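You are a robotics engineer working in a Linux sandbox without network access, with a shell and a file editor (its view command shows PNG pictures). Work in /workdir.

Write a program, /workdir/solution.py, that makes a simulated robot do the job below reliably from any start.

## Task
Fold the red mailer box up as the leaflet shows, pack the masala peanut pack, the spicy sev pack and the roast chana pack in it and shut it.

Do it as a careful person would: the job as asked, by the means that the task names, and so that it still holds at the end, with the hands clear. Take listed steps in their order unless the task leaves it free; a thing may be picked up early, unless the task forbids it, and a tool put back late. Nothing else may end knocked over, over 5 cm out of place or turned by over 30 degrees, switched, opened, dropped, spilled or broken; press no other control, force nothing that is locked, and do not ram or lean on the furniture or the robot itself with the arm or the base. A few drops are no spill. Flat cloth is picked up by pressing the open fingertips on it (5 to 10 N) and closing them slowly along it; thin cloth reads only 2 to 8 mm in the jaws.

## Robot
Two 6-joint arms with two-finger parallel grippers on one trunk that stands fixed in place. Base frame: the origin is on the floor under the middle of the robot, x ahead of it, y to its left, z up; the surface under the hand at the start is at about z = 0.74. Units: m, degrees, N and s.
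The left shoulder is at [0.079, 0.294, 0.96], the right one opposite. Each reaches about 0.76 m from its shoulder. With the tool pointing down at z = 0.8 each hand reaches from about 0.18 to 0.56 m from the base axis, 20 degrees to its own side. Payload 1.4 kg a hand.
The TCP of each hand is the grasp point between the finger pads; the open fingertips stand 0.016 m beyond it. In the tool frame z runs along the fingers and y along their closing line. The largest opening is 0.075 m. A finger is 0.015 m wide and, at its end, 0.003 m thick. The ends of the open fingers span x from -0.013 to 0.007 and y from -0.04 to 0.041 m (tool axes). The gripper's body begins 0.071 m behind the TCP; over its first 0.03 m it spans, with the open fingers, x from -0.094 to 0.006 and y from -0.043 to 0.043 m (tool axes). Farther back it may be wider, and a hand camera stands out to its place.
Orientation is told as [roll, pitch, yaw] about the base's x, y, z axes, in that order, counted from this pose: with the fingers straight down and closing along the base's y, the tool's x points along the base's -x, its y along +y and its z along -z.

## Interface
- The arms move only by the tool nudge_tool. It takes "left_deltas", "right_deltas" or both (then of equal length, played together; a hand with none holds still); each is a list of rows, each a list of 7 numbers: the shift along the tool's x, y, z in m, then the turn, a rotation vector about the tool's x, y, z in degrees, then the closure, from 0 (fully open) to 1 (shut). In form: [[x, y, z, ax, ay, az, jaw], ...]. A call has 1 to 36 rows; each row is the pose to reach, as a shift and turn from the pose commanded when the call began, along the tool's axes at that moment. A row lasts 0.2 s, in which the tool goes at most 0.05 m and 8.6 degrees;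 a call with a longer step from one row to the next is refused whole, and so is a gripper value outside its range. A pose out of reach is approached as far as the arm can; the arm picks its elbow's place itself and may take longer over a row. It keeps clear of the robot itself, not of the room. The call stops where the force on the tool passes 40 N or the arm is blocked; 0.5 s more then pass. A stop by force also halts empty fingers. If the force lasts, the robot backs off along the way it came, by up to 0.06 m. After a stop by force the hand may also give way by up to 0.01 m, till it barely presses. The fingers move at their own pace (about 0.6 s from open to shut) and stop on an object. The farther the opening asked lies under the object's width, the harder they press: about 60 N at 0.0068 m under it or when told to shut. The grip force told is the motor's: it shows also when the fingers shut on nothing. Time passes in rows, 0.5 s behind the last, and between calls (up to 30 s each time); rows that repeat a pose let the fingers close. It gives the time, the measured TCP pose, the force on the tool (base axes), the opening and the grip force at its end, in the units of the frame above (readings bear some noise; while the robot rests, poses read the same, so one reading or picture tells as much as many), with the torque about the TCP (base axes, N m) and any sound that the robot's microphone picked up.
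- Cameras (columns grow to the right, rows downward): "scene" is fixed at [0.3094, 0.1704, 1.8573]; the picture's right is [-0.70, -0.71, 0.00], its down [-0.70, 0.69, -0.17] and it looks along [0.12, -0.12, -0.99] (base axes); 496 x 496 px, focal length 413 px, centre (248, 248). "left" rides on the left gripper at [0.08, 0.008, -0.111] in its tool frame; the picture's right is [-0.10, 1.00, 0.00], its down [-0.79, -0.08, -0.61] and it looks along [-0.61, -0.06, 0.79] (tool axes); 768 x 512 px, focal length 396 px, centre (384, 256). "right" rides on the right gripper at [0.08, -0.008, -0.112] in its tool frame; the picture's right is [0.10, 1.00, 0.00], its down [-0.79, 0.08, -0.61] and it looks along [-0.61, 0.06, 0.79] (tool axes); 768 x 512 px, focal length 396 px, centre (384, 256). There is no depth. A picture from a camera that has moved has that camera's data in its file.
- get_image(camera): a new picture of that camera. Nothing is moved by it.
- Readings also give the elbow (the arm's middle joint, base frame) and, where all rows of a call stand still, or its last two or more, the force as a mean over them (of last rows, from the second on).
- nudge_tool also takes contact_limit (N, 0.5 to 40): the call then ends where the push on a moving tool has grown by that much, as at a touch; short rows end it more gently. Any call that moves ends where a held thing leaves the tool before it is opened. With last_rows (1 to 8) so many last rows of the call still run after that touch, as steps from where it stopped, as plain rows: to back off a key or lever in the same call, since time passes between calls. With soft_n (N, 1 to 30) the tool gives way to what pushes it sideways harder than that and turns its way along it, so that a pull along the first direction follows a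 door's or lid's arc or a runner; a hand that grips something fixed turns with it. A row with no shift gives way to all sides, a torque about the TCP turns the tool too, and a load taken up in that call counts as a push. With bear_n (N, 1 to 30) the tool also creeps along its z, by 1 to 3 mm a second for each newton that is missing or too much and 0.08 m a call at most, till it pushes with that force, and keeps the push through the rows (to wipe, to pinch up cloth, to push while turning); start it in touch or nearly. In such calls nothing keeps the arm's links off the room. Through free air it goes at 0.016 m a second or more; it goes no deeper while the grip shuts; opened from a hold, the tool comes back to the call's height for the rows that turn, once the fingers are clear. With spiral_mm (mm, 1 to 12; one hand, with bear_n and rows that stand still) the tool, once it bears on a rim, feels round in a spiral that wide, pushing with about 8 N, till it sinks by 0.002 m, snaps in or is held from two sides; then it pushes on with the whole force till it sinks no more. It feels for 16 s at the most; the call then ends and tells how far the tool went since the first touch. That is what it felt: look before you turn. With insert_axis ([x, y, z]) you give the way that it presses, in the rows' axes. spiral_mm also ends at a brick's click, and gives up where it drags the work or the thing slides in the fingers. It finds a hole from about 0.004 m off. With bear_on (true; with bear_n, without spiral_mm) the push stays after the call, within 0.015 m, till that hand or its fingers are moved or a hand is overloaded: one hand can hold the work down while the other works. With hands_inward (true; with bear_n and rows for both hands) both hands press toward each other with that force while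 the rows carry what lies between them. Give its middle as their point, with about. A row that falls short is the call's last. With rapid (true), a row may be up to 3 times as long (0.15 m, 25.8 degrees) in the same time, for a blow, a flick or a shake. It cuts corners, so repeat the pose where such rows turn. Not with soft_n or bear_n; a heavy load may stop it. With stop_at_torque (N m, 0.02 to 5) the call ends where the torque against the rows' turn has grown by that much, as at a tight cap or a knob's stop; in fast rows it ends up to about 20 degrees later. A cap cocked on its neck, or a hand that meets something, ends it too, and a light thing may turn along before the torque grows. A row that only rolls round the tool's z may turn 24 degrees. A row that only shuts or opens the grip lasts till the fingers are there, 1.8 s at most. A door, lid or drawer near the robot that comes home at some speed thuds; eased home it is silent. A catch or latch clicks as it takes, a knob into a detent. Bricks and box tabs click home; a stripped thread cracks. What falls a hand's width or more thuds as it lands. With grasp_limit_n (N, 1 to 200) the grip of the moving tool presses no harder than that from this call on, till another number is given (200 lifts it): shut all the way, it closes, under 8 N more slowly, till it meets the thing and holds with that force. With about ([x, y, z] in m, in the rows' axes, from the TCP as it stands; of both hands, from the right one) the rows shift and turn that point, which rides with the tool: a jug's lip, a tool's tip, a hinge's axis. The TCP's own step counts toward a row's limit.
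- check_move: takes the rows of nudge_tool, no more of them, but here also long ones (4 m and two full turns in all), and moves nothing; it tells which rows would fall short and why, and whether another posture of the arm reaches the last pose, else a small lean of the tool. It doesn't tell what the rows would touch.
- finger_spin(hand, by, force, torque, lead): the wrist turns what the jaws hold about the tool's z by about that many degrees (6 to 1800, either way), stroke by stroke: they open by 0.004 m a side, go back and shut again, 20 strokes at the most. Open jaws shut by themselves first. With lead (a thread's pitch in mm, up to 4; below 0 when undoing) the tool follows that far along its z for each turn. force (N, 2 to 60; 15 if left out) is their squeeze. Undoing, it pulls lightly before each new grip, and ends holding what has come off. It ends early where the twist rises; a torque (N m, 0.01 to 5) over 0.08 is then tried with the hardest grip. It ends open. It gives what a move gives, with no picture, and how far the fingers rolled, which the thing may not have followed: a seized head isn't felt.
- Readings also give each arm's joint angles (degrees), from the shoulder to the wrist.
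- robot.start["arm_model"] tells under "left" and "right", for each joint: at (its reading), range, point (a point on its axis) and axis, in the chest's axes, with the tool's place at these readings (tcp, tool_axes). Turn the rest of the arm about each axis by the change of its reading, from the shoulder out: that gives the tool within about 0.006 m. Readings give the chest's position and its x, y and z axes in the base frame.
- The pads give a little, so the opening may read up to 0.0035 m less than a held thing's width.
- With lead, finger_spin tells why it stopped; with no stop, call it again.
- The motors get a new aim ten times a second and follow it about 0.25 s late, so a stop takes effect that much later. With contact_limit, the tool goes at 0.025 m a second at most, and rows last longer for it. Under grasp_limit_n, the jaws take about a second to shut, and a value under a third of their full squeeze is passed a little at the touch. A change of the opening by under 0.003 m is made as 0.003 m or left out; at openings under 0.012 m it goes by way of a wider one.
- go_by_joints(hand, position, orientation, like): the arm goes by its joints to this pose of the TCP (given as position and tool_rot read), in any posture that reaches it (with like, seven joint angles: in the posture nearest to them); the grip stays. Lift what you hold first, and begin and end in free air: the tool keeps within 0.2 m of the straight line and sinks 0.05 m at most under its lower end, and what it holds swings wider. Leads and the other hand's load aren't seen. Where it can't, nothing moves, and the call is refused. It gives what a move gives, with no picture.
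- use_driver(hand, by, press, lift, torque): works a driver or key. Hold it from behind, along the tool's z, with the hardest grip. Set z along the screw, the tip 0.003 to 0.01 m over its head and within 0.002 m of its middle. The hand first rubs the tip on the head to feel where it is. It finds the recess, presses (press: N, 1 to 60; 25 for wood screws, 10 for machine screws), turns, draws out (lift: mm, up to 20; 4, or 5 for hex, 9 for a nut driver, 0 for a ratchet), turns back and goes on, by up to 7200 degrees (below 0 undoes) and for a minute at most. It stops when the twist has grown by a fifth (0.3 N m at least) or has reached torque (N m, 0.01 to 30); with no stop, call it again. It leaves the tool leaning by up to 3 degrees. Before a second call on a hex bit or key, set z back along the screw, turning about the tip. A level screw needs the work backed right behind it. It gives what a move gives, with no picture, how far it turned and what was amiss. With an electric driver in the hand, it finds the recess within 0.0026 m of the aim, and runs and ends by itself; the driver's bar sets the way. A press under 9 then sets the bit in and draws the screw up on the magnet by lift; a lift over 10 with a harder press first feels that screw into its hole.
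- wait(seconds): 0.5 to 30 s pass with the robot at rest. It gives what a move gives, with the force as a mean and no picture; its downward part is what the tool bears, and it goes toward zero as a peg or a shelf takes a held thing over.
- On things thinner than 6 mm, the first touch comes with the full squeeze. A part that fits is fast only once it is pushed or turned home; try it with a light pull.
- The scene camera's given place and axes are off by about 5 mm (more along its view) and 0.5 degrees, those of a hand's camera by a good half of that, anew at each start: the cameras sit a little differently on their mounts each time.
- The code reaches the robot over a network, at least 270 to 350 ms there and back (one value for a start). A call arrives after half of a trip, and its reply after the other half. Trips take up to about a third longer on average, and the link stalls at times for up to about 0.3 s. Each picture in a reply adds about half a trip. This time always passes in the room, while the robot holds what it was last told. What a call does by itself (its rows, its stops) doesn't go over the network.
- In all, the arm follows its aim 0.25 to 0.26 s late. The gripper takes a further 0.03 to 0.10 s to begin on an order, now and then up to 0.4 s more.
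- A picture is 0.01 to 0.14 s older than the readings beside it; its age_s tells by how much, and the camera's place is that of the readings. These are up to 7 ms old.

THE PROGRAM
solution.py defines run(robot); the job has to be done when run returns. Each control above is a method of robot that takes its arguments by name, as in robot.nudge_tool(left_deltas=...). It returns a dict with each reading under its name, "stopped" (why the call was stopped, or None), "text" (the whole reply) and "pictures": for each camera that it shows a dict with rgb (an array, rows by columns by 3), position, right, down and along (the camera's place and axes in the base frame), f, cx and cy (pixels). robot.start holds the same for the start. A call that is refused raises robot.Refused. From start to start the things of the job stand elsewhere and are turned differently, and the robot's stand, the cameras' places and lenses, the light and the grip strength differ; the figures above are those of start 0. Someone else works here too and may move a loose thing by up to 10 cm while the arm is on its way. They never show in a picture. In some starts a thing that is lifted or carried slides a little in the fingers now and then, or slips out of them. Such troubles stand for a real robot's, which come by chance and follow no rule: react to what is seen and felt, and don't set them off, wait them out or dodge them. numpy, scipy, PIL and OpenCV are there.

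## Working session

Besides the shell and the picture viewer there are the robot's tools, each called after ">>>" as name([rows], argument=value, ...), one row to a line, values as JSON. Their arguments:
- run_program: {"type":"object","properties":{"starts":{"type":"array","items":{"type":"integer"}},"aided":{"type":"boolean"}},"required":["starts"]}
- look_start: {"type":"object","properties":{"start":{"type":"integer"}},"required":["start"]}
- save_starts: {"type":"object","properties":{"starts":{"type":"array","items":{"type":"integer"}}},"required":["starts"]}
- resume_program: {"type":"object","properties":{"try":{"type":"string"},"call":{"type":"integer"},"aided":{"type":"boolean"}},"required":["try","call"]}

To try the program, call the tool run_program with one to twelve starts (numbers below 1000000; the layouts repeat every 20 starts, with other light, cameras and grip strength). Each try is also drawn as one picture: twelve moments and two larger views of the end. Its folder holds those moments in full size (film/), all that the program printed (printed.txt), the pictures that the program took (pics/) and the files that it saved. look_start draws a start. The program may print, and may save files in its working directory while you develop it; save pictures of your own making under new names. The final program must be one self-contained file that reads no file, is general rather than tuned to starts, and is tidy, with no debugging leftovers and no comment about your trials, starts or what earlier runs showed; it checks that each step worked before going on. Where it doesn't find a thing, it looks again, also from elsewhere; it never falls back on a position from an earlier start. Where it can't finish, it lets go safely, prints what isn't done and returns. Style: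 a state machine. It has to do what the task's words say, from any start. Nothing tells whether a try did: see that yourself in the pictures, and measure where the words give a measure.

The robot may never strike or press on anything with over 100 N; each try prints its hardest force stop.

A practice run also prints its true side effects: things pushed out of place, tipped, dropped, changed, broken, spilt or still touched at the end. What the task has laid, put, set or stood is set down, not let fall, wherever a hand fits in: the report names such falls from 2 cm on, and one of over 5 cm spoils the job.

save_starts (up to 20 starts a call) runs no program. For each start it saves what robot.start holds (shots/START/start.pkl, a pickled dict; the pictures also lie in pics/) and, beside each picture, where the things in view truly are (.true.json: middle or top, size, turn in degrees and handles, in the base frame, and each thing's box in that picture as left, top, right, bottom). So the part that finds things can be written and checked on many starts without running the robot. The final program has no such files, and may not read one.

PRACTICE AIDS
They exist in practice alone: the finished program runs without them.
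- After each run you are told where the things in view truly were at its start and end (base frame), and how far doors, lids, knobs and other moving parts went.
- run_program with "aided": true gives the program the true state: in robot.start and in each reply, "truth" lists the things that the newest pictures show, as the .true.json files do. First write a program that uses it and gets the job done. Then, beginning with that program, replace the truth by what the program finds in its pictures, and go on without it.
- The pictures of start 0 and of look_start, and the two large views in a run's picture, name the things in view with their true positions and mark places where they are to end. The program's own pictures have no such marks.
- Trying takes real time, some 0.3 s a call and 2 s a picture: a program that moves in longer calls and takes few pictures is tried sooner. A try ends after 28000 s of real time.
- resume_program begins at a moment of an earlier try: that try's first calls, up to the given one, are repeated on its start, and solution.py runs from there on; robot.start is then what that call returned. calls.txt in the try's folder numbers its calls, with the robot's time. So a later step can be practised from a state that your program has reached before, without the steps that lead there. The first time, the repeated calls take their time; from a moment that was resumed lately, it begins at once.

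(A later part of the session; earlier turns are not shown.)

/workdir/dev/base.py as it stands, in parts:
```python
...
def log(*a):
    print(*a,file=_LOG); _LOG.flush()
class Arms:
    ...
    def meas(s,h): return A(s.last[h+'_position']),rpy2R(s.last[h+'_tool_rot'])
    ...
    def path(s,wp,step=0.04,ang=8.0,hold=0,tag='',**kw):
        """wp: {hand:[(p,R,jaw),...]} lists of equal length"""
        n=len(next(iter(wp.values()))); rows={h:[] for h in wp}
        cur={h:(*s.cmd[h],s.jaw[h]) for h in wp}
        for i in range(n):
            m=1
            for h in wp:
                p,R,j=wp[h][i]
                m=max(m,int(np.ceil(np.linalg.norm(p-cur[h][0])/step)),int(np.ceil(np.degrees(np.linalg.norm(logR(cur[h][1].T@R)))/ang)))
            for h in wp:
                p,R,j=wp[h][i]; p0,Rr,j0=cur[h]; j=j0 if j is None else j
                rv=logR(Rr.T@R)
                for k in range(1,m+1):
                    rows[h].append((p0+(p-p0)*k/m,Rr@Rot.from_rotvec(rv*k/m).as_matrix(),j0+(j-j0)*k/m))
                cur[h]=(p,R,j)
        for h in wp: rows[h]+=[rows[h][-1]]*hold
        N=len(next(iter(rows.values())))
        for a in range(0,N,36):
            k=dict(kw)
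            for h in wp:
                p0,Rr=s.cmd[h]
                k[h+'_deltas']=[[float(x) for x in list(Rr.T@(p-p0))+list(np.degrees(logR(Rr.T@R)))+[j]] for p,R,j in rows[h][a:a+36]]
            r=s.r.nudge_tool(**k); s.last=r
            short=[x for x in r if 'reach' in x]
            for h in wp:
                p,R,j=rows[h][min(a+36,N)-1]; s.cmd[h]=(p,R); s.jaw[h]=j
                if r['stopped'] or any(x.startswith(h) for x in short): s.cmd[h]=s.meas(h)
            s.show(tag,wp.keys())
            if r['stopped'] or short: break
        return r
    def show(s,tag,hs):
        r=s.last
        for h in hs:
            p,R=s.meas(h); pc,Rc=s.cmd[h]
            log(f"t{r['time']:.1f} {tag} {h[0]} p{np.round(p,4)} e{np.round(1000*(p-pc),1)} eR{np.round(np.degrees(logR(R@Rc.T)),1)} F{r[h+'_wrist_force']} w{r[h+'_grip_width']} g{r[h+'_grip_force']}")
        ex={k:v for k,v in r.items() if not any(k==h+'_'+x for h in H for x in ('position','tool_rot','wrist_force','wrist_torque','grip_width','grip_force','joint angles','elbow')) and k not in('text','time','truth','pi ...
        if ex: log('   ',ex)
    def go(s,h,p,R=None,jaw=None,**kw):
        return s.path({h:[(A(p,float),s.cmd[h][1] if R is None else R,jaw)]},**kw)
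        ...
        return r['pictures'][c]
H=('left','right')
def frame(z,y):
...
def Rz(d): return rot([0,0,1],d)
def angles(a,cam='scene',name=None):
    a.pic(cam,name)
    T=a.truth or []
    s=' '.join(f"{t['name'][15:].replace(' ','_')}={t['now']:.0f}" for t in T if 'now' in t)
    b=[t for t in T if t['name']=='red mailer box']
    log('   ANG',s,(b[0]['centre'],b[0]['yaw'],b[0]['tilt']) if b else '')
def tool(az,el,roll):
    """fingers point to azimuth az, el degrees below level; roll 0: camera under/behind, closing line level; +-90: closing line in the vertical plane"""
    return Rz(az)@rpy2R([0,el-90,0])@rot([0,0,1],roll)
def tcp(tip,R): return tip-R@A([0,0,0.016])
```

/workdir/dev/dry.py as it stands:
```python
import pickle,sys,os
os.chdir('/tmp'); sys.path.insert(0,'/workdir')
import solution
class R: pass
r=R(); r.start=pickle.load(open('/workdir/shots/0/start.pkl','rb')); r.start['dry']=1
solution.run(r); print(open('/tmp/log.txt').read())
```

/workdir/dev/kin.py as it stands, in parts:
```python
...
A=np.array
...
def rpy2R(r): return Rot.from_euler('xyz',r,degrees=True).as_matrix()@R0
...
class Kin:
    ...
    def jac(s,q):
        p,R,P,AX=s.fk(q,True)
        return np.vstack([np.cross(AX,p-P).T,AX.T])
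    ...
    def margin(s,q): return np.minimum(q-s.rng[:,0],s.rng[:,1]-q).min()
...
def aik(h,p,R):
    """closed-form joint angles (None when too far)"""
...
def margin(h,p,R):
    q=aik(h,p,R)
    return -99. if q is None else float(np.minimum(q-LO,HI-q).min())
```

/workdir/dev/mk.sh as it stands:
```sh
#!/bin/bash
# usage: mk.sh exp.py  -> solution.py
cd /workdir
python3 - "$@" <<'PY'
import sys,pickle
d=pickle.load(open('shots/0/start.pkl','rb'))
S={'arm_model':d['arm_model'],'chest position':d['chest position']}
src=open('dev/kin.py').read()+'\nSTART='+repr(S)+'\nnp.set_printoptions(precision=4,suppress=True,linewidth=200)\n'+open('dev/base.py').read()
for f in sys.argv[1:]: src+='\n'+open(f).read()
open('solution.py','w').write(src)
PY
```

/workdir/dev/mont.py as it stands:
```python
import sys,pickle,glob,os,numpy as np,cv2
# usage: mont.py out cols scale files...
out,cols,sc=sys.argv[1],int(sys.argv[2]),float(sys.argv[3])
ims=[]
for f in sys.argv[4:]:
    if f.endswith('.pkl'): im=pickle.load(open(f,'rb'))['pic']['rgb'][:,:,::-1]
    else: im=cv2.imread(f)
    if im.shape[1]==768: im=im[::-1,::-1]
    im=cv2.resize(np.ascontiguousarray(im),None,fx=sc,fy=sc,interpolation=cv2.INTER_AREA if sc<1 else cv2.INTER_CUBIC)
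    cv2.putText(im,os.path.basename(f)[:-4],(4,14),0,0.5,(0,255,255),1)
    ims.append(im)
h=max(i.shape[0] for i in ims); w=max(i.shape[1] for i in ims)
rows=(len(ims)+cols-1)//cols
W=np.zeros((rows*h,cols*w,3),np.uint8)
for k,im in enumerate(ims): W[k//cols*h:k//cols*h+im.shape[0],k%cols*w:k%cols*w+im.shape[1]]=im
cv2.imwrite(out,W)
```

View /workdir/pics/a.png

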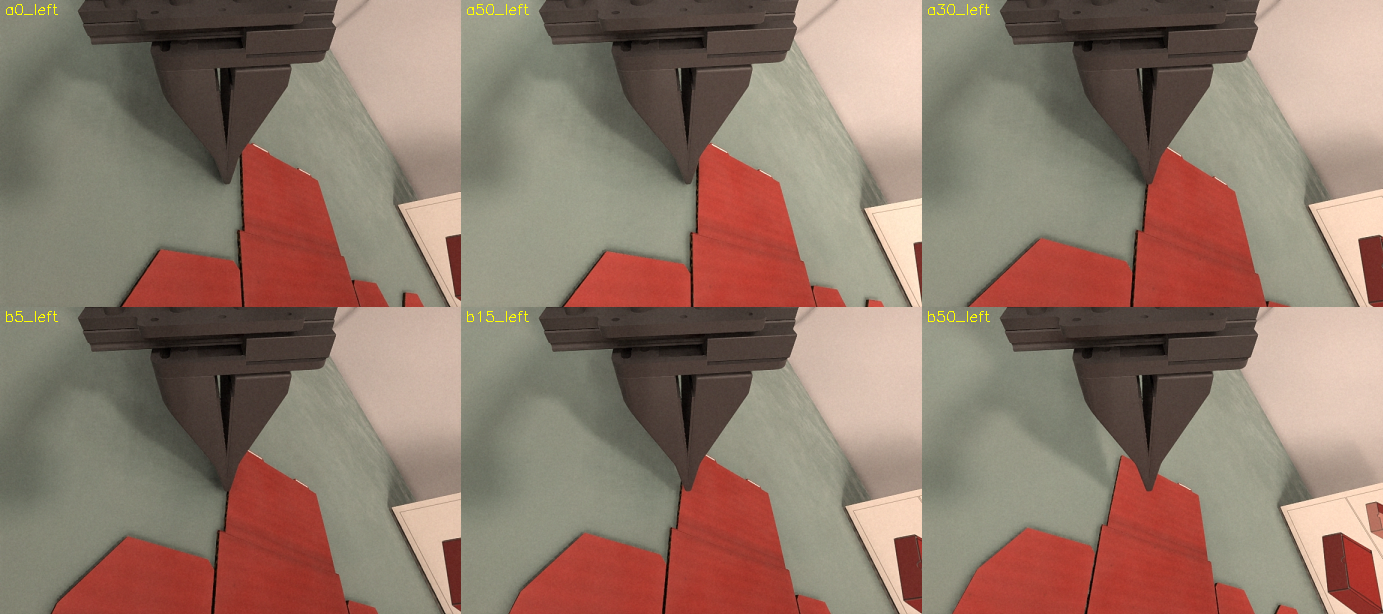

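```bash
cd /workdir && python3 - <<'EOF'
s=open('dev/base.py').read()
s=s.replace("            s.show(tag,wp.keys())","            s.show(tag,wp.keys()); REC.append(({k:v for k,v in r.items() if k not in('pictures','truth')},dict(s.cmd),tag)); __import__('pickle').dump(REC,open('rec.pkl','wb'))")
s=s.replace("H=('left','right')","H=('left','right'); REC=[]")
s=s.replace("and 'allow a turn' not in k and v}","and 'allow a turn' not in k and 'mean force' not in k and v}")
open('dev/base.py','w').write(s)
EOF
cat > dev/e4.py <<'EOF'
def run(robot):
    a=Arms(robot)
    O=A([0.424,0.196,0.74]); B=Rz(-11.7)
    def P(x,y,z): return O+B@A([x,y,z])/1000
    RR=B@tool(75,35,-90)
    RL=B@tool(0,90,0)
    log(aik('right',tcp(P(0,-240,0),RR),RR),aik('right',tcp(P(0,-140,100),RR),RR),aik('left',tcp(P(0,20,0),RL),RL))
    if robot.start.get('dry'): return
    a.go('left',tcp(P(0,40,30),RL),RL,0)
    a.go('right',tcp(P(0,-245,150),RR),RR,1)
    a.go('right',tcp(P(0,-245,20),RR),RR,1)
    for z in (10,5,0,-5,-10,-15,-20):
        a.path({'left':[(tcp(P(0,40,z),RL),RL,0)]},hold=2,tag=f'z{z}')
    for z in (10,5,0,-3):
        a.path({'right':[(tcp(P(0,-245,z),RR),RR,1)]},hold=2,tag=f'z{z}')
    angles(a,'right','a0')
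    for y in (-235,-230,-225,-220,-215):
        a.path({'right':[(tcp(P(0,y,-3),RR),RR,1)]},hold=2,step=0.005,tag=f'y{y}')
    angles(a,'right','a1')
    for y,z in ((-215,5),(-213,15),(-208,30),(-195,50),(-170,70),(-130,90),(-90,100),(-50,100),(-150,120),(-250,120)):
        a.path({'right':[(tcp(P(0,y,z),RR),RR,1)]},hold=2,step=0.008,tag=f'y{y}z{z}')
        angles(a,'right',f'b{-y}_{z}')
    robot.wait(seconds=10); angles(a,'scene','s')
EOF
dev/mk.sh dev/e4.py; python3 dev/dry.py
```

```text
[  35.22     46.3294  150.396   -68.2891   67.3204 -107.0143] [ 46.9512  25.9445 133.9246 -33.7504  76.6689 -99.5509] [12.7906 47.2672 91.0694 41.6634 90.      1.0906]
```

>>> run_program(starts=[0], aided=true)

```text
start 0: the program ran to its end; ended at 73 s after 43 calls; force stops 0; side effects: gift is still touched; picture: runs/006_start0/film.png
truly, at the start (base frame, m): red mailer box middle [0.424, 0.196, 0.741], turned -102.0 degrees; masala peanut pack middle [0.352, -0.226, 0.757], turned -77.0 degrees; red mailer box inside top [0.427, 0.195, 0.743], turned -102.0 degrees; spicy sev pack middle [0.426, -0.205, 0.757], turned -74.0 degrees; roast chana pack middle [0.499, -0.184, 0.757], turned -71.0 degrees; red mailer box front wall middle [0.337, 0.214, 0.741], turned to 0.0 degrees (shut 90.0, open 0.0); red mailer box right front ear middle [0.314, 0.101, 0.741], turned to -0.0 degrees (shut 90.0, open 0.0); red mailer box right outer wall middle [0.398, 0.072, 0.741], turned to -0.0 degrees (shut 90.0, open 0.0); red mailer box left front ear middle [0.361, 0.326, 0.741], turned to -0.0 degrees (shut 90.0, open 0.0); red mailer box right wall top middle [0.391, 0.037, 0.741], turned to 0.0 degrees (shut 90.0, open 0.0); red mailer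 box back wall middle [0.511, 0.178, 0.741], turned to -0.0 degrees (shut 90.0, open 0.0); red mailer box left outer wall middle [0.449, 0.319, 0.741], turned to -0.0 degrees (shut 90.0, open 0.0); red mailer box right back ear middle [0.486, 0.065, 0.741], turned to 0.0 degrees (shut 90.0, open 0.0); red mailer box right inner wall middle [0.384, 0.003, 0.741], turned to 0.0 degrees (shut 90.0, open 0.0); red mailer box left wall top middle [0.456, 0.354, 0.741], turned to 0.0 degrees (shut 90.0, open 0.0); red mailer box left back ear middle [0.533, 0.291, 0.741], turned to 0.0 degrees (shut 90.0, open 0.0)
truly, at the end (base frame, m): red mailer box middle [0.424, 0.196, 0.741], turned -102.0 degrees; masala peanut pack middle [0.352, -0.226, 0.757], turned -77.0 degrees; red mailer box inside top [0.428, 0.195, 0.743], turned -102.0 degrees; spicy sev pack middle [0.426, -0.205, 0.757], turned -74.0 degrees; roast chana pack middle [0.499, -0.184, 0.757], turned -71.0 degrees; red mailer box left outer wall middle [0.449, 0.319, 0.741], turned to 0.0 degrees (shut 90.0, open 0.0); red mailer box back wall middle [0.511, 0.178, 0.741], turned to 0.0 degrees (shut 90.0, open 0.0); red mailer box front wall middle [0.337, 0.214, 0.741], turned to 0.0 degrees (shut 90.0, open 0.0); red mailer box left back ear middle [0.533, 0.291, 0.741], turned to 0.0 degrees (shut 90.0, open 0.0); red mailer box left front ear middle [0.361, 0.326, 0.741], turned to 0.0 degrees (shut 90.0, open 0.0); red mailer box left wall top middle [0.457, 0.354, 0.741], turned to -0.0 degrees (shut 90.0, open 0.0); red mailer box right inner wall middle [0.384, 0.003, 0.741], turned to 0.0 degrees (shut 90.0, open 0.0); red mailer box left inner wall middle [0.464, 0.389, 0.741], turned to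 -0.0 degrees (shut 90.0, open 0.0); red mailer box right wall top middle [0.391, 0.037, 0.741], turned to 0.0 degrees (shut 90.0, open 0.0); red mailer box right outer wall middle [0.398, 0.073, 0.741], turned to -0.0 degrees (shut 90.0, open 0.0); red mailer box right back ear middle [0.486, 0.066, 0.741], turned to -0.0 degrees (shut 90.0, open 0.0)
truly, parts that move: red mailer box front wall turns from 90 (shut) to 0 (open) degrees: 0 at the start, 0 to 0 on the way, 0 at the end; red mailer box right front ear turns from 90 (shut) to 0 (open) degrees: -0 at the start, -0 to -0 on the way, -0 at the end; red mailer box right outer wall turns from 90 (shut) to 0 (open) degrees: -0 at the start, -0 to -0 on the way, -0 at the end; red mailer box left front ear turns from 90 (shut) to 0 (open) degrees: -0 at the start, -0 to -0 on the way, 0 at the end; red mailer box right wall top turns from 90 (shut) to 0 (open) degrees: 0 at the start, 0 to 0 on the way, 0 at the end; red mailer box back wall turns from 90 (shut) to 0 (open) degrees: -0 at the start, -0 to -0 on the way, 0 at the end; red mailer box left outer wall turns from 90 (shut) to 0 (open) degrees: -0 at the start, -0 to -0 on the way, 0 at the end; red mailer box right back ear turns from 90 (shut) to 0 (open) degrees: 0 at the start, 0 to 0 on the way, -0 at the end
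```

```bash
cd /workdir && R=runs/006_start0; grep -v -e mean -e ANG $R/log.txt | cut -c1-110 | sed -n 4,24p; python3 dev/mont.py pics/a.png 3 0.6 $R/a0_right.pkl $R/a1_right.pkl $R/b215_5_right.pkl $R/b213_15_right.pkl $R/b208_30_right.pkl $R/b195_50_right.pkl
```

```text
t8.2  r p[ 0.3666 -0.0574  0.7686] e[-1.8 -1.8 -0.6] eR[-0.1 -0.  -0.4] F[-0.5, 0.1, 2.3] w0.0 g46.2
t9.6 z10 l p[0.4327 0.2336 0.7689] e[ 0.6 -1.6  2.9] eR[-0.2 -0.4 -0. ] F[-1.5, -0.4, 0.8] w0.075 g0.0
t11.1 z5 l p[0.432  0.2337 0.7626] e[-0.1 -1.5  1.6] eR[-0.1 -0.1 -0. ] F[0.2, 0.3, -0.9] w0.075 g0.0
t12.5 z0 l p[0.433  0.2338 0.7593] e[ 0.9 -1.4  3.3] eR[-0.2 -0.4 -0. ] F[0.1, -0.2, 0.1] w0.075 g0.1
t13.9 z-5 l p[0.4331 0.2336 0.7589] e[ 1.  -1.6  7.9] eR[-0.2 -0.5 -0. ] F[-0.7, -0.3, 3.3] w0.075 g0.1
t15.3 z-10 l p[0.4331 0.2337 0.7586] e[ 1.  -1.5 12.6] eR[-0.2 -0.5 -0. ] F[-1.6, -1.3, 5.4] w0.0749 g0.0
t16.8 z-15 l p[0.4332 0.2338 0.7581] e[ 1.1 -1.4 17.1] eR[-0.2 -0.5 -0. ] F[-2.1, -0.7, 7.7] w0.0749 g0.1
t18.2 z-20 l p[0.4331 0.2337 0.7577] e[ 1.  -1.5 21.7] eR[-0.1 -0.5  0. ] F[-1.9, -1.6, 9.8] w0.0749 g0.1
t19.6 z10 r p[ 0.3666 -0.0577  0.7579] e[-1.8 -2.1 -1.3] eR[-0.3  0.1 -0.3] F[0.1, 0.3, 0.3] w0.0 g45.9
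t21.1 z5 r p[ 0.3673 -0.0565  0.7533] e[-1.1 -0.9 -0.9] eR[-0.2  0.  -0.3] F[0.6, 0.5, 1.7] w0.0 g46.0
t22.5 z0 r p[ 0.368  -0.0566  0.7487] e[-0.4 -1.  -0.5] eR[-0.2  0.1 -0.3] F[-0.7, 0.4, 0.8] w0.0 g45.8
t23.9 z-3 r p[ 0.3678 -0.0567  0.7461] e[-0.6 -1.1 -0.1] eR[-0.2  0.  -0.3] F[-0.2, 0.0, 0.7] w0.0 g46.2
t26.0 y-235 r p[ 0.3705 -0.0461  0.7482] e[ 0.  -0.3  2. ] eR[ 0.3 -0.6  0. ] F[0.8, -1.4, -0.4] w0.0 g46.0
t27.6 y-230 r p[ 0.3719 -0.0412  0.7479] e[ 0.4 -0.3  1.7] eR[ 0.3 -0.5  0. ] F[-0.3, -0.6, 0.9] w0.0 g46.3
t29.1 y-225 r p[ 0.3728 -0.0359  0.7482] e[0.3 0.1 2. ] eR[ 0.3 -0.5  0.1] F[0.0, -0.3, 1.2] w0.0 g46.3
t30.7 y-220 r p[ 0.3743 -0.0316  0.7483] e[ 0.8 -0.5  2.1] eR[ 0.3 -0.6  0.1] F[0.7, -0.4, 0.6] w0.0 g45.4
t32.1 y-215 r p[ 0.3747 -0.0268  0.7476] e[ 0.2 -0.6  1.4] eR[ 0.2 -0.4  0. ] F[0.2, 0.2, 0.7] w0.0 g46.0
t34.3 y-215z5 r p[ 0.3749 -0.0262  0.7532] e[ 0.4  0.  -1. ] eR[ 0.1 -0.3  0. ] F[0.7, -0.3, -0.7] w0.0 g46.3
t36.4 y-213z15 r p[ 0.3756 -0.0239  0.7632] e[ 0.7  0.4 -1. ] eR[ 0.2 -0.3  0.1] F[0.3, 0.2, -0.6] w0.0 g46.2
t38.5 y-208z30 r p[ 0.3762 -0.0196  0.7776] e[ 0.3 -0.2 -1.6] eR[ 0.  -0.1  0. ] F[1.0, 0.4, -0.5] w0.0 g46.3
t40.9 y-195z50 r p[ 0.3775 -0.0076  0.7962] e[-1.1 -0.9 -3. ] eR[-0.1 -0.   0.1] F[0.6, 0.0, -1.0] w0.0 g46.1
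```

View /workdir/pics/a.png

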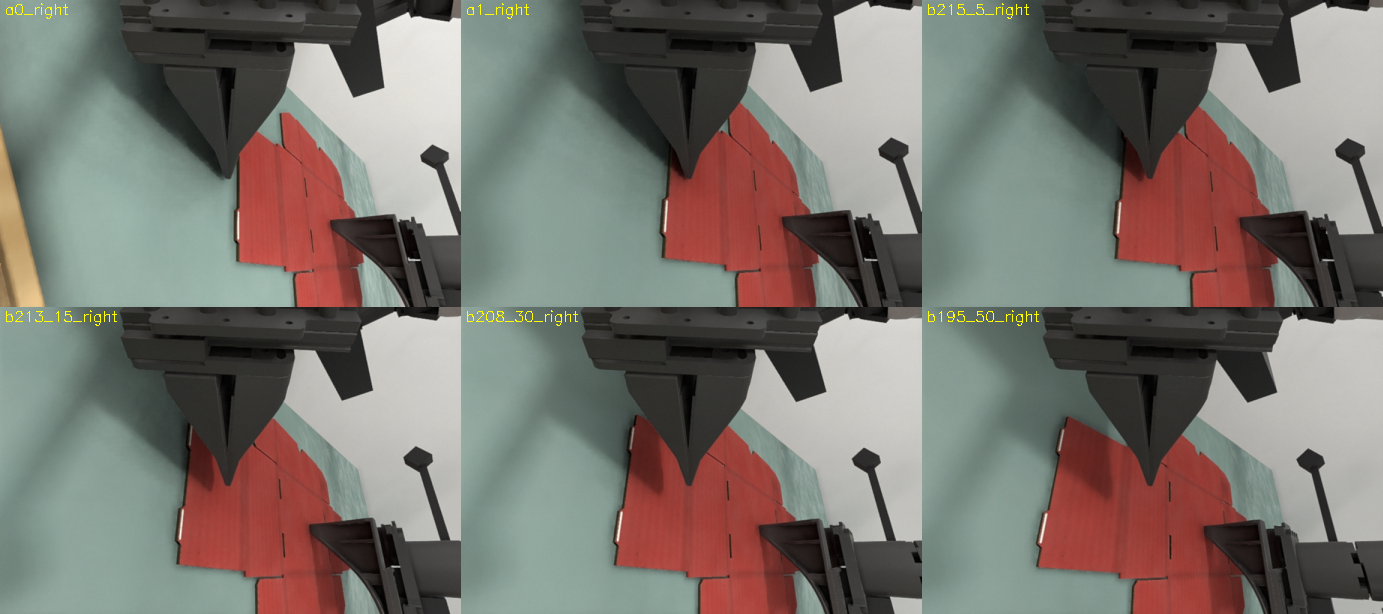

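```bash
cd /workdir && cat > /tmp/t.py <<'EOF'
import sys; sys.path.insert(0,'dev')
from kin import *
import pickle
d=pickle.load(open('shots/0/start.pkl','rb'))
np.set_printoptions(precision=2,suppress=True,linewidth=200)
rec=pickle.load(open(sys.argv[1]+'/rec.pkl','rb'))
for h in ('left','right'):
  K=Kin(d,h)
  for r,cmd,tag in rec[3:22]:
    qm=aik(h,A(r[h+'_position']),rpy2R(r[h+'_tool_rot'])); qc=aik(h,*cmd[h])
    F=r.get(h+'_mean force',r[h+'_wrist_force'])
    tau=K.jac(qm).T@np.r_[F,r[h+'_wrist_torque']]
    print(h[0],tag,'dq',qm-qc,'tau',tau)
EOF
python3 /tmp/t.py runs/006_start0 | sed -n '1,9p;27,36p'
```

```text
l z10 dq [ 0.15 -0.54  0.15 -0.01 -0.11  0.15] tau [0.01 0.02 0.34 0.32 0.04 0.  ]
l z5 dq [ 0.16 -0.25  0.03  0.13 -0.1   0.16] tau [ 0.11 -0.14 -0.06  0.01 -0.04  0.06]
l z0 dq [ 0.12 -0.55  0.07  0.08 -0.11  0.12] tau [-0.08 -0.19 -0.04  0.09 -0.03  0.06]
l z-5 dq [ 0.14 -1.2   0.04  0.67 -0.11  0.14] tau [ 0.21 -1.24 -0.36  0.35 -0.03  0.04]
l z-10 dq [ 0.13 -1.82 -0.07  1.39 -0.11  0.13] tau [ 0.22 -2.04 -0.65  0.49  0.06  0.06]
l z-15 dq [ 0.11 -2.4  -0.19  2.09 -0.11  0.11] tau [ 0.36 -2.49 -0.72  0.69  0.09  0.08]
l z-20 dq [ 0.17 -3.04 -0.22  2.76 -0.01  0.17] tau [ 0.43 -3.25 -0.93  0.9   0.16  0.08]
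l z10 dq [ 0.17 -2.95 -0.37  2.92 -0.01  0.17] tau [ 0.41 -3.02 -0.8   0.9   0.12  0.09]
l z5 dq [ 0.17 -2.95 -0.37  2.92 -0.01  0.17] tau [ 0.4  -3.01 -0.85  0.86  0.14  0.08]
r z10 dq [ 0.07  0.14  0.47 -0.39  0.38  0.13] tau [ 0.04 -0.31 -0.02 -0.14 -0.01 -0.03]
r z5 dq [ 0.22  0.16  0.26 -0.37  0.52  0.2 ] tau [-0.04 -0.45 -0.23 -0.26  0.02 -0.03]
r z0 dq [ 0.07 -0.02  0.16 -0.03  0.35  0.17] tau [-0.11 -0.55 -0.25 -0.29  0.04 -0.06]
r z-3 dq [ 0.12 -0.1   0.26 -0.08  0.44  0.13] tau [-0.02 -0.37 -0.02 -0.18 -0.02 -0.03]
r y-235 dq [-0.01  0.05  0.36 -0.99  0.07 -0.11] tau [-0.22 -0.12  0.14 -0.06  0.06  0.02]
r y-230 dq [-0.09  0.09  0.25 -0.89 -0.04 -0.1 ] tau [-0.01 -0.36  0.02 -0.17 -0.04 -0.04]
r y-225 dq [-0.05 -0.01  0.23 -0.75 -0.09 -0.14] tau [-0.01 -0.    0.13  0.03  0.   -0.  ]
r y-220 dq [-0.18 -0.03  0.25 -0.74 -0.14 -0.31] tau [-0.15 -0.36 -0.01 -0.17  0.04 -0.04]
r y-215 dq [-0.08  0.06  0.29 -0.79  0.   -0.14] tau [ 0.03 -0.14  0.04 -0.07 -0.03 -0.04]
r y-215z5 dq [-0.01  0.54 -0.08 -0.7   0.05 -0.09] tau [ 0.08  0.62  0.14  0.27 -0.03  0.04]
```

```bash
cd /workdir && cat >> dev/base.py <<'EOF'
def tipof(a,h):
    p,R=a.meas(h); return p+R@A([0,0,0.016])
def touch(a,h,tip,R,jaw,depth=0.016):
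    """lower the tip below the nominal height; return the read height of the surface"""
    a.path({h:[(tcp(tip+A([0,0,0.012]),R),R,jaw)]},tag='above')
    a.path({h:[(tcp(tip-A([0,0,depth]),R),R,jaw)]},step=0.006,hold=1,tag='touch')
    z=tipof(a,h)[2]; log('   surface',h,round(z,4),'tip',tipof(a,h)); return z
EOF
cat > dev/e4.py <<'EOF'
def run(robot):
    a=Arms(robot)
    O=A([0.424,0.196,0.74]); B=Rz(-11.7)
    def P(x,y,z): return O+B@A([x,y,z])/1000
    RR=B@tool(75,35,-90)
    RL=B@tool(0,90,0)
    a.go('left',tcp(P(0,40,30),RL),RL,0)
    a.go('right',tcp(P(0,-245,150),RR),RR,1)
    a.path({'left':[(tcp(P(0,40,-20),RL),RL,0)]},step=0.01)
    z0=1000*(touch(a,'right',P(0,-250,0),RR,1)-0.74)
    a.go('right',tcp(P(0,-250,z0-3),RR),RR,1)
    angles(a,'right','a0')
    for y in (-235,-230,-225,-220,-215):
        a.path({'right':[(tcp(P(0,y,z0-3),RR),RR,1)]},hold=2,step=0.005,tag=f'y{y}')
    angles(a,'right','a1')
    for y,z in ((-215,5),(-213,15),(-208,30),(-195,50),(-170,70),(-130,90),(-90,100),(-50,100),(-150,120),(-250,120)):
        a.path({'right':[(tcp(P(0,y,z0+z),RR),RR,1)]},hold=2,step=0.008,tag=f'y{y}z{z}')
        angles(a,'right',f'b{-y}_{z}')
    robot.wait(seconds=10); angles(a,'scene','s')
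EOF
dev/mk.sh dev/e4.py
```

```text
(no output)
```

>>> run_program(starts=[0], aided=true)

```text
start 0: the program ran to its end; ended at 62 s after 35 calls; force stops 0; side effects: gift is still touched; picture: runs/007_start0/film.png
truly, at the start (base frame, m): red mailer box middle [0.424, 0.196, 0.741], turned -102.0 degrees; masala peanut pack middle [0.352, -0.226, 0.757], turned -77.0 degrees; red mailer box inside top [0.427, 0.195, 0.743], turned -102.0 degrees; spicy sev pack middle [0.426, -0.205, 0.757], turned -74.0 degrees; roast chana pack middle [0.499, -0.184, 0.757], turned -71.0 degrees; red mailer box front wall middle [0.337, 0.214, 0.741], turned to 0.0 degrees (shut 90.0, open 0.0); red mailer box right front ear middle [0.314, 0.101, 0.741], turned to -0.0 degrees (shut 90.0, open 0.0); red mailer box right outer wall middle [0.398, 0.072, 0.741], turned to -0.0 degrees (shut 90.0, open 0.0); red mailer box left front ear middle [0.361, 0.326, 0.741], turned to -0.0 degrees (shut 90.0, open 0.0); red mailer box right wall top middle [0.391, 0.037, 0.741], turned to 0.0 degrees (shut 90.0, open 0.0); red mailer box back wall middle [0.511, 0.178, 0.741], turned to -0.0 degrees (shut 90.0, open 0.0); red mailer box left outer wall middle [0.449, 0.319, 0.741], turned to -0.0 degrees (shut 90.0, open 0.0); red mailer box right back ear middle [0.486, 0.065, 0.741], turned to 0.0 degrees (shut 90.0, open 0.0); red mailer box right inner wall middle [0.384, 0.003, 0.741], turned to 0.0 degrees (shut 90.0, open 0.0); red mailer box left wall top middle [0.456, 0.354, 0.741], turned to 0.0 degrees (shut 90.0, open 0.0); red mailer box left back ear middle [0.533, 0.291, 0.741], turned to 0.0 degrees (shut 90.0, open 0.0)
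truly, at the end (base frame, m): red mailer box middle [0.428, 0.203, 0.741], turned -101.0 degrees; masala peanut pack middle [0.352, -0.226, 0.757], turned -77.0 degrees; red mailer box inside top [0.432, 0.202, 0.743], turned -101.0 degrees; spicy sev pack middle [0.426, -0.205, 0.757], turned -74.0 degrees; roast chana pack middle [0.499, -0.184, 0.757], turned -71.0 degrees; red mailer box left outer wall middle [0.451, 0.327, 0.741], turned to 0.0 degrees (shut 90.0, open 0.0); red mailer box back wall middle [0.515, 0.186, 0.741], turned to -0.0 degrees (shut 90.0, open 0.0); red mailer box front wall middle [0.341, 0.219, 0.742], turned to 0.0 degrees (shut 90.0, open 0.0); red mailer box left back ear middle [0.535, 0.3, 0.742], turned to 0.0 degrees (shut 90.0, open 0.0); red mailer box left front ear middle [0.363, 0.332, 0.742], turned to 0.0 degrees (shut 90.0, open 0.0); red mailer box left wall top middle [0.458, 0.362, 0.742], turned to -0.0 degrees (shut 90.0, open 0.0); red mailer box right inner wall middle [0.391, 0.009, 0.741], turned to 0.0 degrees (shut 90.0, open 0.0); red mailer box left inner wall middle [0.464, 0.397, 0.742], turned to -0.0 degrees (shut 90.0, open 0.0); red mailer box right outer wall middle [0.404, 0.079, 0.742], turned to 0.0 degrees (shut 90.0, open 0.0); red mailer box right wall top middle [0.398, 0.044, 0.742], turned to -0.0 degrees (shut 90.0, open 0.0); red mailer box right back ear middle [0.493, 0.074, 0.742], turned to 0.0 degrees (shut 90.0, open 0.0)
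truly, parts that move: red mailer box front wall turns from 90 (shut) to 0 (open) degrees: 0 at the start, 0 to 0 on the way, 0 at the end; red mailer box right front ear turns from 90 (shut) to 0 (open) degrees: -0 at the start, -0 to -0 on the way, 0 at the end; red mailer box right outer wall turns from 90 (shut) to 0 (open) degrees: -0 at the start, -0 to -0 on the way, 0 at the end; red mailer box left front ear turns from 90 (shut) to 0 (open) degrees: -0 at the start, -0 to -0 on the way, 0 at the end; red mailer box right wall top turns from 90 (shut) to 0 (open) degrees: 0 at the start, 0 to 0 on the way, -0 at the end; red mailer box back wall turns from 90 (shut) to 0 (open) degrees: -0 at the start, -0 to -0 on the way, -0 at the end; red mailer box left outer wall turns from 90 (shut) to 0 (open) degrees: -0 at the start, -0 to -0 on the way, 0 at the end; red mailer box right back ear turns from 90 (shut) to 0 (open) degrees: 0 at the start, 0 to 0 on the way, 0 at the end
```

```bash
cd /workdir && R=$(ls -d runs/* | tail -1); echo $R; cut -c1-200 $R/log.txt | sed -e 's/[a-z_]*=-\?0 //g'; python3 dev/mont.py pics/a.png 3 0.6 $R/a0_right.pkl $R/a1_right.pkl $R/b215_5_right.pkl $R/b213_15_right.pkl $R/b208_30_right.pkl $R/b195_50_right.pkl
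```

```text
runs/007_start0
t1.8  l p[0.4301 0.2343 0.7881] e[-2.  -0.9  2.1] eR[-0.1 -0.1 -0. ] F[-2.6, -0.8, -0.1] w0.075 g0.0
t6.6  r p[ 0.3676 -0.0581  0.898 ] e[-0.8 -2.5 -1.2] eR[-0.3  0.1 -0.5] F[-1.8, -0.6, 0.1] w0.0 g46.2
t8.6  l p[0.4328 0.2337 0.7576] e[ 0.7 -1.5 21.6] eR[-0.1 -0.4  0. ] F[-2.1, -1.1, 9.6] w0.0749 g0.1
t10.2 above r p[ 0.3664 -0.0615  0.7604] e[-1.  -1.  -0.8] eR[-0.2  0.1 -0.3] F[-0.7, -0.4, 1.7] w0.0 g45.7
t12.3 touch r p[ 0.3682 -0.0597  0.7431] e[0.8 0.8 9.9] eR[ 1.1 -1.7  0. ] F[-3.7, -1.9, 4.8] w0.0 g46.0
   surface right 0.7343 tip [ 0.3743 -0.0478  0.7343]
t13.3  r p[ 0.3677 -0.0595  0.7438] e[0.3 1.  3.3] eR[ 0.6 -1.   0.1] F[-0.7, -0.6, -0.8] w0.0 g46.2
   ANG ([0.424, 0.196, 0.741], 
t15.6 y-235 r p[ 0.3696 -0.0511  0.7437] e[-0.9 -5.3  3.2] eR[ 0.  -1.  -0.5] F[-1.2, -2.4, 0.8] w0.0 g45.3
t17.2 y-230 r p[ 0.3738 -0.0428  0.7455] e[ 2.3 -1.9  5. ] eR[ 0.5 -1.4 -0.3] F[-2.6, -2.7, 1.9] w0.0 g45.7
t18.6 y-225 r p[ 0.3744 -0.0416  0.7455] e[ 1.9 -5.6  5. ] eR[ 0.3 -1.7 -0.8] F[-2.4, -5.5, 2.6] w0.0 g45.7
t20.2 y-220 r p[ 0.3767 -0.0393  0.7455] e[ 3.2 -8.2  5. ] eR[ 0.2 -1.9 -1.3] F[-3.9, -6.2, 4.6] w0.0 g46.1
t21.6 y-215 r p[ 0.3803 -0.036   0.7459] e[ 5.8 -9.8  5.4] eR[-0.2 -1.9 -2. ] F[-4.8, -7.5, 5.5] w0.0 g46.1
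   ANG ([0.428, 
t23.8 y-215z5 r p[ 0.3797 -0.036   0.7469] e[ 5.2 -9.8 -1.6] eR[-1.1 -0.8 -2. ] F[-0.7, -2.6, 0.3] w0.0 g45.8
   ANG ([0.428,
t25.9 y-213z15 r p[ 0.3767 -0.0275  0.7564] e[ 1.8 -3.2 -2.1] eR[-0.7 -0.3 -0.7] F[-1.0, -0.2, -1.6] w0.0 g46.0
   ANG ([0.428,
t28.0 y-208z30 r p[ 0.3771 -0.0209  0.7723] e[ 1.2 -1.5 -1.2] eR[-0.4 -0.3 -0.3] F[0.7, 0.4, -0.5] w0.0 g46.0
   ANG ([0.428,
t30.2 y-195z50 r p[ 0.3773 -0.0085  0.7908] e[-1.3 -1.8 -2.7] eR[-0.3  0.1  0.2] F[-0.3, 0.2, -0.5] w0.0 g45.7
   ANG ([0.428,
t33.0 y-170z70 r p[0.3836 0.0166 0.8106] e[-0.  -1.2 -2.9] eR[-0.3  0.1  0.2] F[-0.1, 0.2, -0.5] w0.0 g46.2
   ANG ([0.428,
t35.9 y-130z90 r p[0.3911 0.0553 0.8305] e[-0.6 -1.7 -3. ] eR[-0.3  0.1  0.2] F[0.2, 0.0, 0.7] w0.0 g46.3
   ANG ([0.428,
t38.8 y-90z100 r p[0.4004 0.0961 0.8457] e[ 0.5 -0.1  2.2] eR[ 0.2 -0.2  0.2] F[-0.1, 0.0, 0.0] w0.0 g46.0
   ANG ([0.428,
t41.6 y-50z100 r p[0.4082 0.1355 0.8461] e[0.2 0.2 2.6] eR[ 0.1 -0.2  0.2] F[-1.3, -0.5, 0.8] w0.0 g46.3
   ANG ([0.428,
t45.9 y-150z120 r p[0.3878 0.0385 0.8604] e[ 0.1  1.1 -3.1] eR[-0.5  0.4 -0.2] F[0.2, 0.6, -0.9] w0.0 g45.7
   ANG ([0.42
t50.2 y-250z120 r p[ 0.3682 -0.0595  0.8632] e[ 0.8  1.  -0.3] eR[-0.2  0.1 -0.2] F[0.7, 0.2, 0.5] w0.0 g46.0
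   ANG ([0.428
   ANG ([0.428
```

View /workdir/pics/a.png

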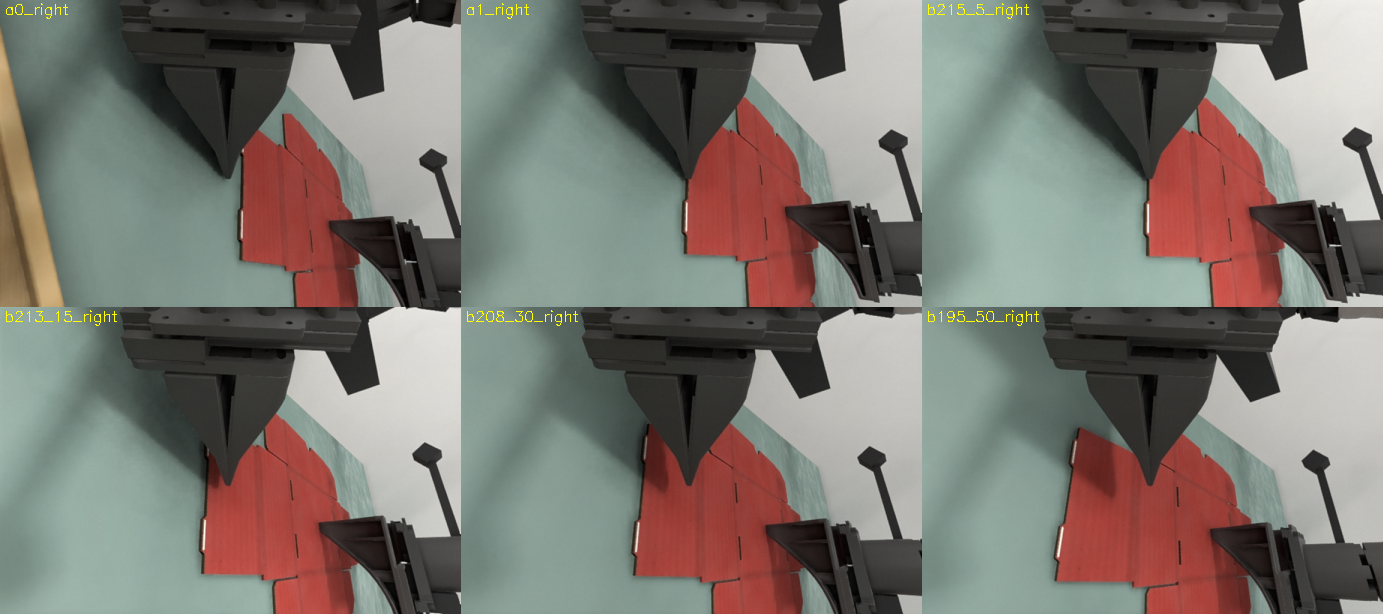

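```bash
cd /workdir && cat >> dev/base.py <<'EOF'
KP=A([80,80,80,10,10,10.])
def load(a,h,pt,R,off,F=(0,0,0)):
    """commanded pose that puts tool point off (tool mm) at pt while it pushes with F"""
    p=pt-R@A(off)/1000; q=aik(h,p,R); K=a.K[h]
    if q is None or margin(h,p,R)<0: log('UNREACHABLE',h,pt,q); return p,R
    J=K.jac(q); F=A(F,float); dx=J@((J.T@np.r_[F,np.cross(pt-p,F)])/KP)
    return p+dx[:3],Rot.from_rotvec(dx[3:]).as_matrix()@R
def ptof(a,h,off):
    p,R=a.meas(h); return p+R@A(off)/1000
def mv(a,h,seq,**kw):
    """seq of (pt,R,off,F,jaw)"""
    return a.path({h:[(*load(a,h,pt,R,off,F),j) for pt,R,off,F,j in seq]},**kw)
def touch2(a,h,pt,R,off,jaw,F=3):
    mv(a,h,[(pt+A([0,0,0.012]),R,off,(0,0,0),jaw)],tag='above')
    mv(a,h,[(pt-A([0,0,0.006]),R,off,(0,0,-F/2),jaw),(pt-A([0,0,0.006]),R,off,(0,0,-F),jaw)],step=0.006,hold=1,tag='touch')
    z=ptof(a,h,off)[2]; log('   surface',h,ptof(a,h,off)); return z
EOF
cat > dev/e4.py <<'EOF'
def run(robot):
    a=Arms(robot)
    O=A([0.424,0.196,0.74]); B=Rz(-11.7)
    def P(x,y,z): return O+B@A([x,y,z])/1000
    def box(p): return np.round(B.T@(p-O)*1000,1)
    RR=B@tool(90,72,-90)
    RL=B@tool(0,90,0)
    off=A([0,37.5*np.sign(-RR[2,1]),16])
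    a.go('left',tcp(P(0,40,30),RL),RL,0)
    mv(a,'right',[(P(0,-245,150),RR,off,(0,0,0),0)])
    mv(a,'left',[(P(0,40,3),RL,(0,0,16),(0,0,-12),0)],step=0.01)
    z0=1000*(touch2(a,'right',P(0,-248,0),RR,off,0)-0.74)
    mv(a,'right',[(P(0,-248,z0),RR,off,(0,0,-0.5),0)])
    angles(a,'right','a0')
    mv(a,'right',[(P(0,-228,z0),RR,off,B@A([0,3,-0.5]),0)],step=0.005,hold=2,tag='push')
    y0=box(ptof(a,'right',off))[1]; log(box(ptof(a,'right',off)))
    angles(a,'right','a1')
    L=135
    for t in (2,5,10,20,30,45,60,75,90):
        u=A([0,-np.cos(np.radians(t)),np.sin(np.radians(t))]); n=A([0,u[2],-u[1]])
        pt=A([0,y0+L,z0])+L*u
        mv(a,'right',[(P(*pt),RR,off,B@(-3*u+0.5*n),0)],hold=2,step=0.006,tag=f't{t}')
        log(box(ptof(a,'right',off)))
        angles(a,'right',f'b{t}')
    mv(a,'right',[(P(0,-250,150),RR,off,(0,0,0),0)]); angles(a,'right','c')
    robot.wait(seconds=10); angles(a,'scene','s')
EOF
dev/mk.sh dev/e4.py; cat > dev/lg.sh <<'EOF'
#!/bin/bash
cd /workdir; R=$(ls -d runs/* | tail -1); echo $R; rm -f last; ln -s $R last
sed -E -e 's/[a-z_]+=-?0 //g' -e 's/ w0\.[0-9]+ g[0-9.]+//' -e 's/eR\[[^]]*\] //' $R/log.txt | cut -c1-220
EOF
chmod +x dev/lg.sh
```

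```text
(no output)
```

>>> run_program(starts=[0], aided=true)

```text
start 0: the program ran to its end; ended at 48 s after 31 calls; force stops 0; side effects: gift is still touched; picture: runs/008_start0/film.png
truly, at the start (base frame, m): red mailer box middle [0.424, 0.196, 0.741], turned -102.0 degrees; masala peanut pack middle [0.352, -0.226, 0.757], turned -77.0 degrees; red mailer box inside top [0.427, 0.195, 0.743], turned -102.0 degrees; spicy sev pack middle [0.426, -0.205, 0.757], turned -74.0 degrees; roast chana pack middle [0.499, -0.184, 0.757], turned -71.0 degrees; red mailer box front wall middle [0.337, 0.214, 0.741], turned to 0.0 degrees (shut 90.0, open 0.0); red mailer box right front ear middle [0.314, 0.101, 0.741], turned to -0.0 degrees (shut 90.0, open 0.0); red mailer box right outer wall middle [0.398, 0.072, 0.741], turned to -0.0 degrees (shut 90.0, open 0.0); red mailer box left front ear middle [0.361, 0.326, 0.741], turned to -0.0 degrees (shut 90.0, open 0.0); red mailer box right wall top middle [0.391, 0.037, 0.741], turned to 0.0 degrees (shut 90.0, open 0.0); red mailer box back wall middle [0.511, 0.178, 0.741], turned to -0.0 degrees (shut 90.0, open 0.0); red mailer box left outer wall middle [0.449, 0.319, 0.741], turned to -0.0 degrees (shut 90.0, open 0.0); red mailer box right back ear middle [0.486, 0.065, 0.741], turned to 0.0 degrees (shut 90.0, open 0.0); red mailer box right inner wall middle [0.384, 0.003, 0.741], turned to 0.0 degrees (shut 90.0, open 0.0); red mailer box left wall top middle [0.456, 0.354, 0.741], turned to 0.0 degrees (shut 90.0, open 0.0); red mailer box left back ear middle [0.533, 0.291, 0.741], turned to 0.0 degrees (shut 90.0, open 0.0)
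truly, at the end (base frame, m): red mailer box middle [0.424, 0.196, 0.741], turned -102.0 degrees; masala peanut pack middle [0.352, -0.226, 0.757], turned -77.0 degrees; red mailer box inside top [0.428, 0.195, 0.743], turned -102.0 degrees; spicy sev pack middle [0.426, -0.205, 0.757], turned -74.0 degrees; roast chana pack middle [0.499, -0.184, 0.757], turned -71.0 degrees; red mailer box left outer wall middle [0.449, 0.319, 0.741], turned to 0.0 degrees (shut 90.0, open 0.0); red mailer box front wall middle [0.337, 0.214, 0.741], turned to 0.0 degrees (shut 90.0, open 0.0); red mailer box back wall middle [0.511, 0.178, 0.741], turned to 0.0 degrees (shut 90.0, open 0.0); red mailer box left front ear middle [0.361, 0.326, 0.741], turned to 0.0 degrees (shut 90.0, open 0.0); red mailer box left back ear middle [0.533, 0.291, 0.741], turned to 0.0 degrees (shut 90.0, open 0.0); red mailer box left wall top middle [0.456, 0.354, 0.741], turned to -0.0 degrees (shut 90.0, open 0.0); red mailer box left inner wall middle [0.464, 0.389, 0.741], turned to -0.0 degrees (shut 90.0, open 0.0); red mailer box right outer wall middle [0.398, 0.073, 0.741], turned to -0.0 degrees (shut 90.0, open 0.0); red mailer box right front ear middle [0.314, 0.101, 0.742], turned to -0.0 degrees (shut 90.0, open 0.0); red mailer box right back ear middle [0.486, 0.065, 0.741], turned to -0.0 degrees (shut 90.0, open 0.0); red mailer box lid middle [0.596, 0.16, 0.741], turned to -0.0 degrees (shut 90.0, open 0.0)
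truly, parts that move: red mailer box front wall turns from 90 (shut) to 0 (open) degrees: 0 at the start, 0 to 0 on the way, 0 at the end; red mailer box right front ear turns from 90 (shut) to 0 (open) degrees: -0 at the start, -0 to -0 on the way, -0 at the end; red mailer box right outer wall turns from 90 (shut) to 0 (open) degrees: -0 at the start, -0 to -0 on the way, -0 at the end; red mailer box left front ear turns from 90 (shut) to 0 (open) degrees: -0 at the start, -0 to -0 on the way, 0 at the end; red mailer box right wall top turns from 90 (shut) to 0 (open) degrees: 0 at the start, 0 to 0 on the way, 0 at the end; red mailer box back wall turns from 90 (shut) to 0 (open) degrees: -0 at the start, -0 to -0 on the way, 0 at the end; red mailer box left outer wall turns from 90 (shut) to 0 (open) degrees: -0 at the start, -0 to -0 on the way, 0 at the end; red mailer box right back ear turns from 90 (shut) to 0 (open) degrees: 0 at the start, 0 to 0 on the way, -0 at the end
```

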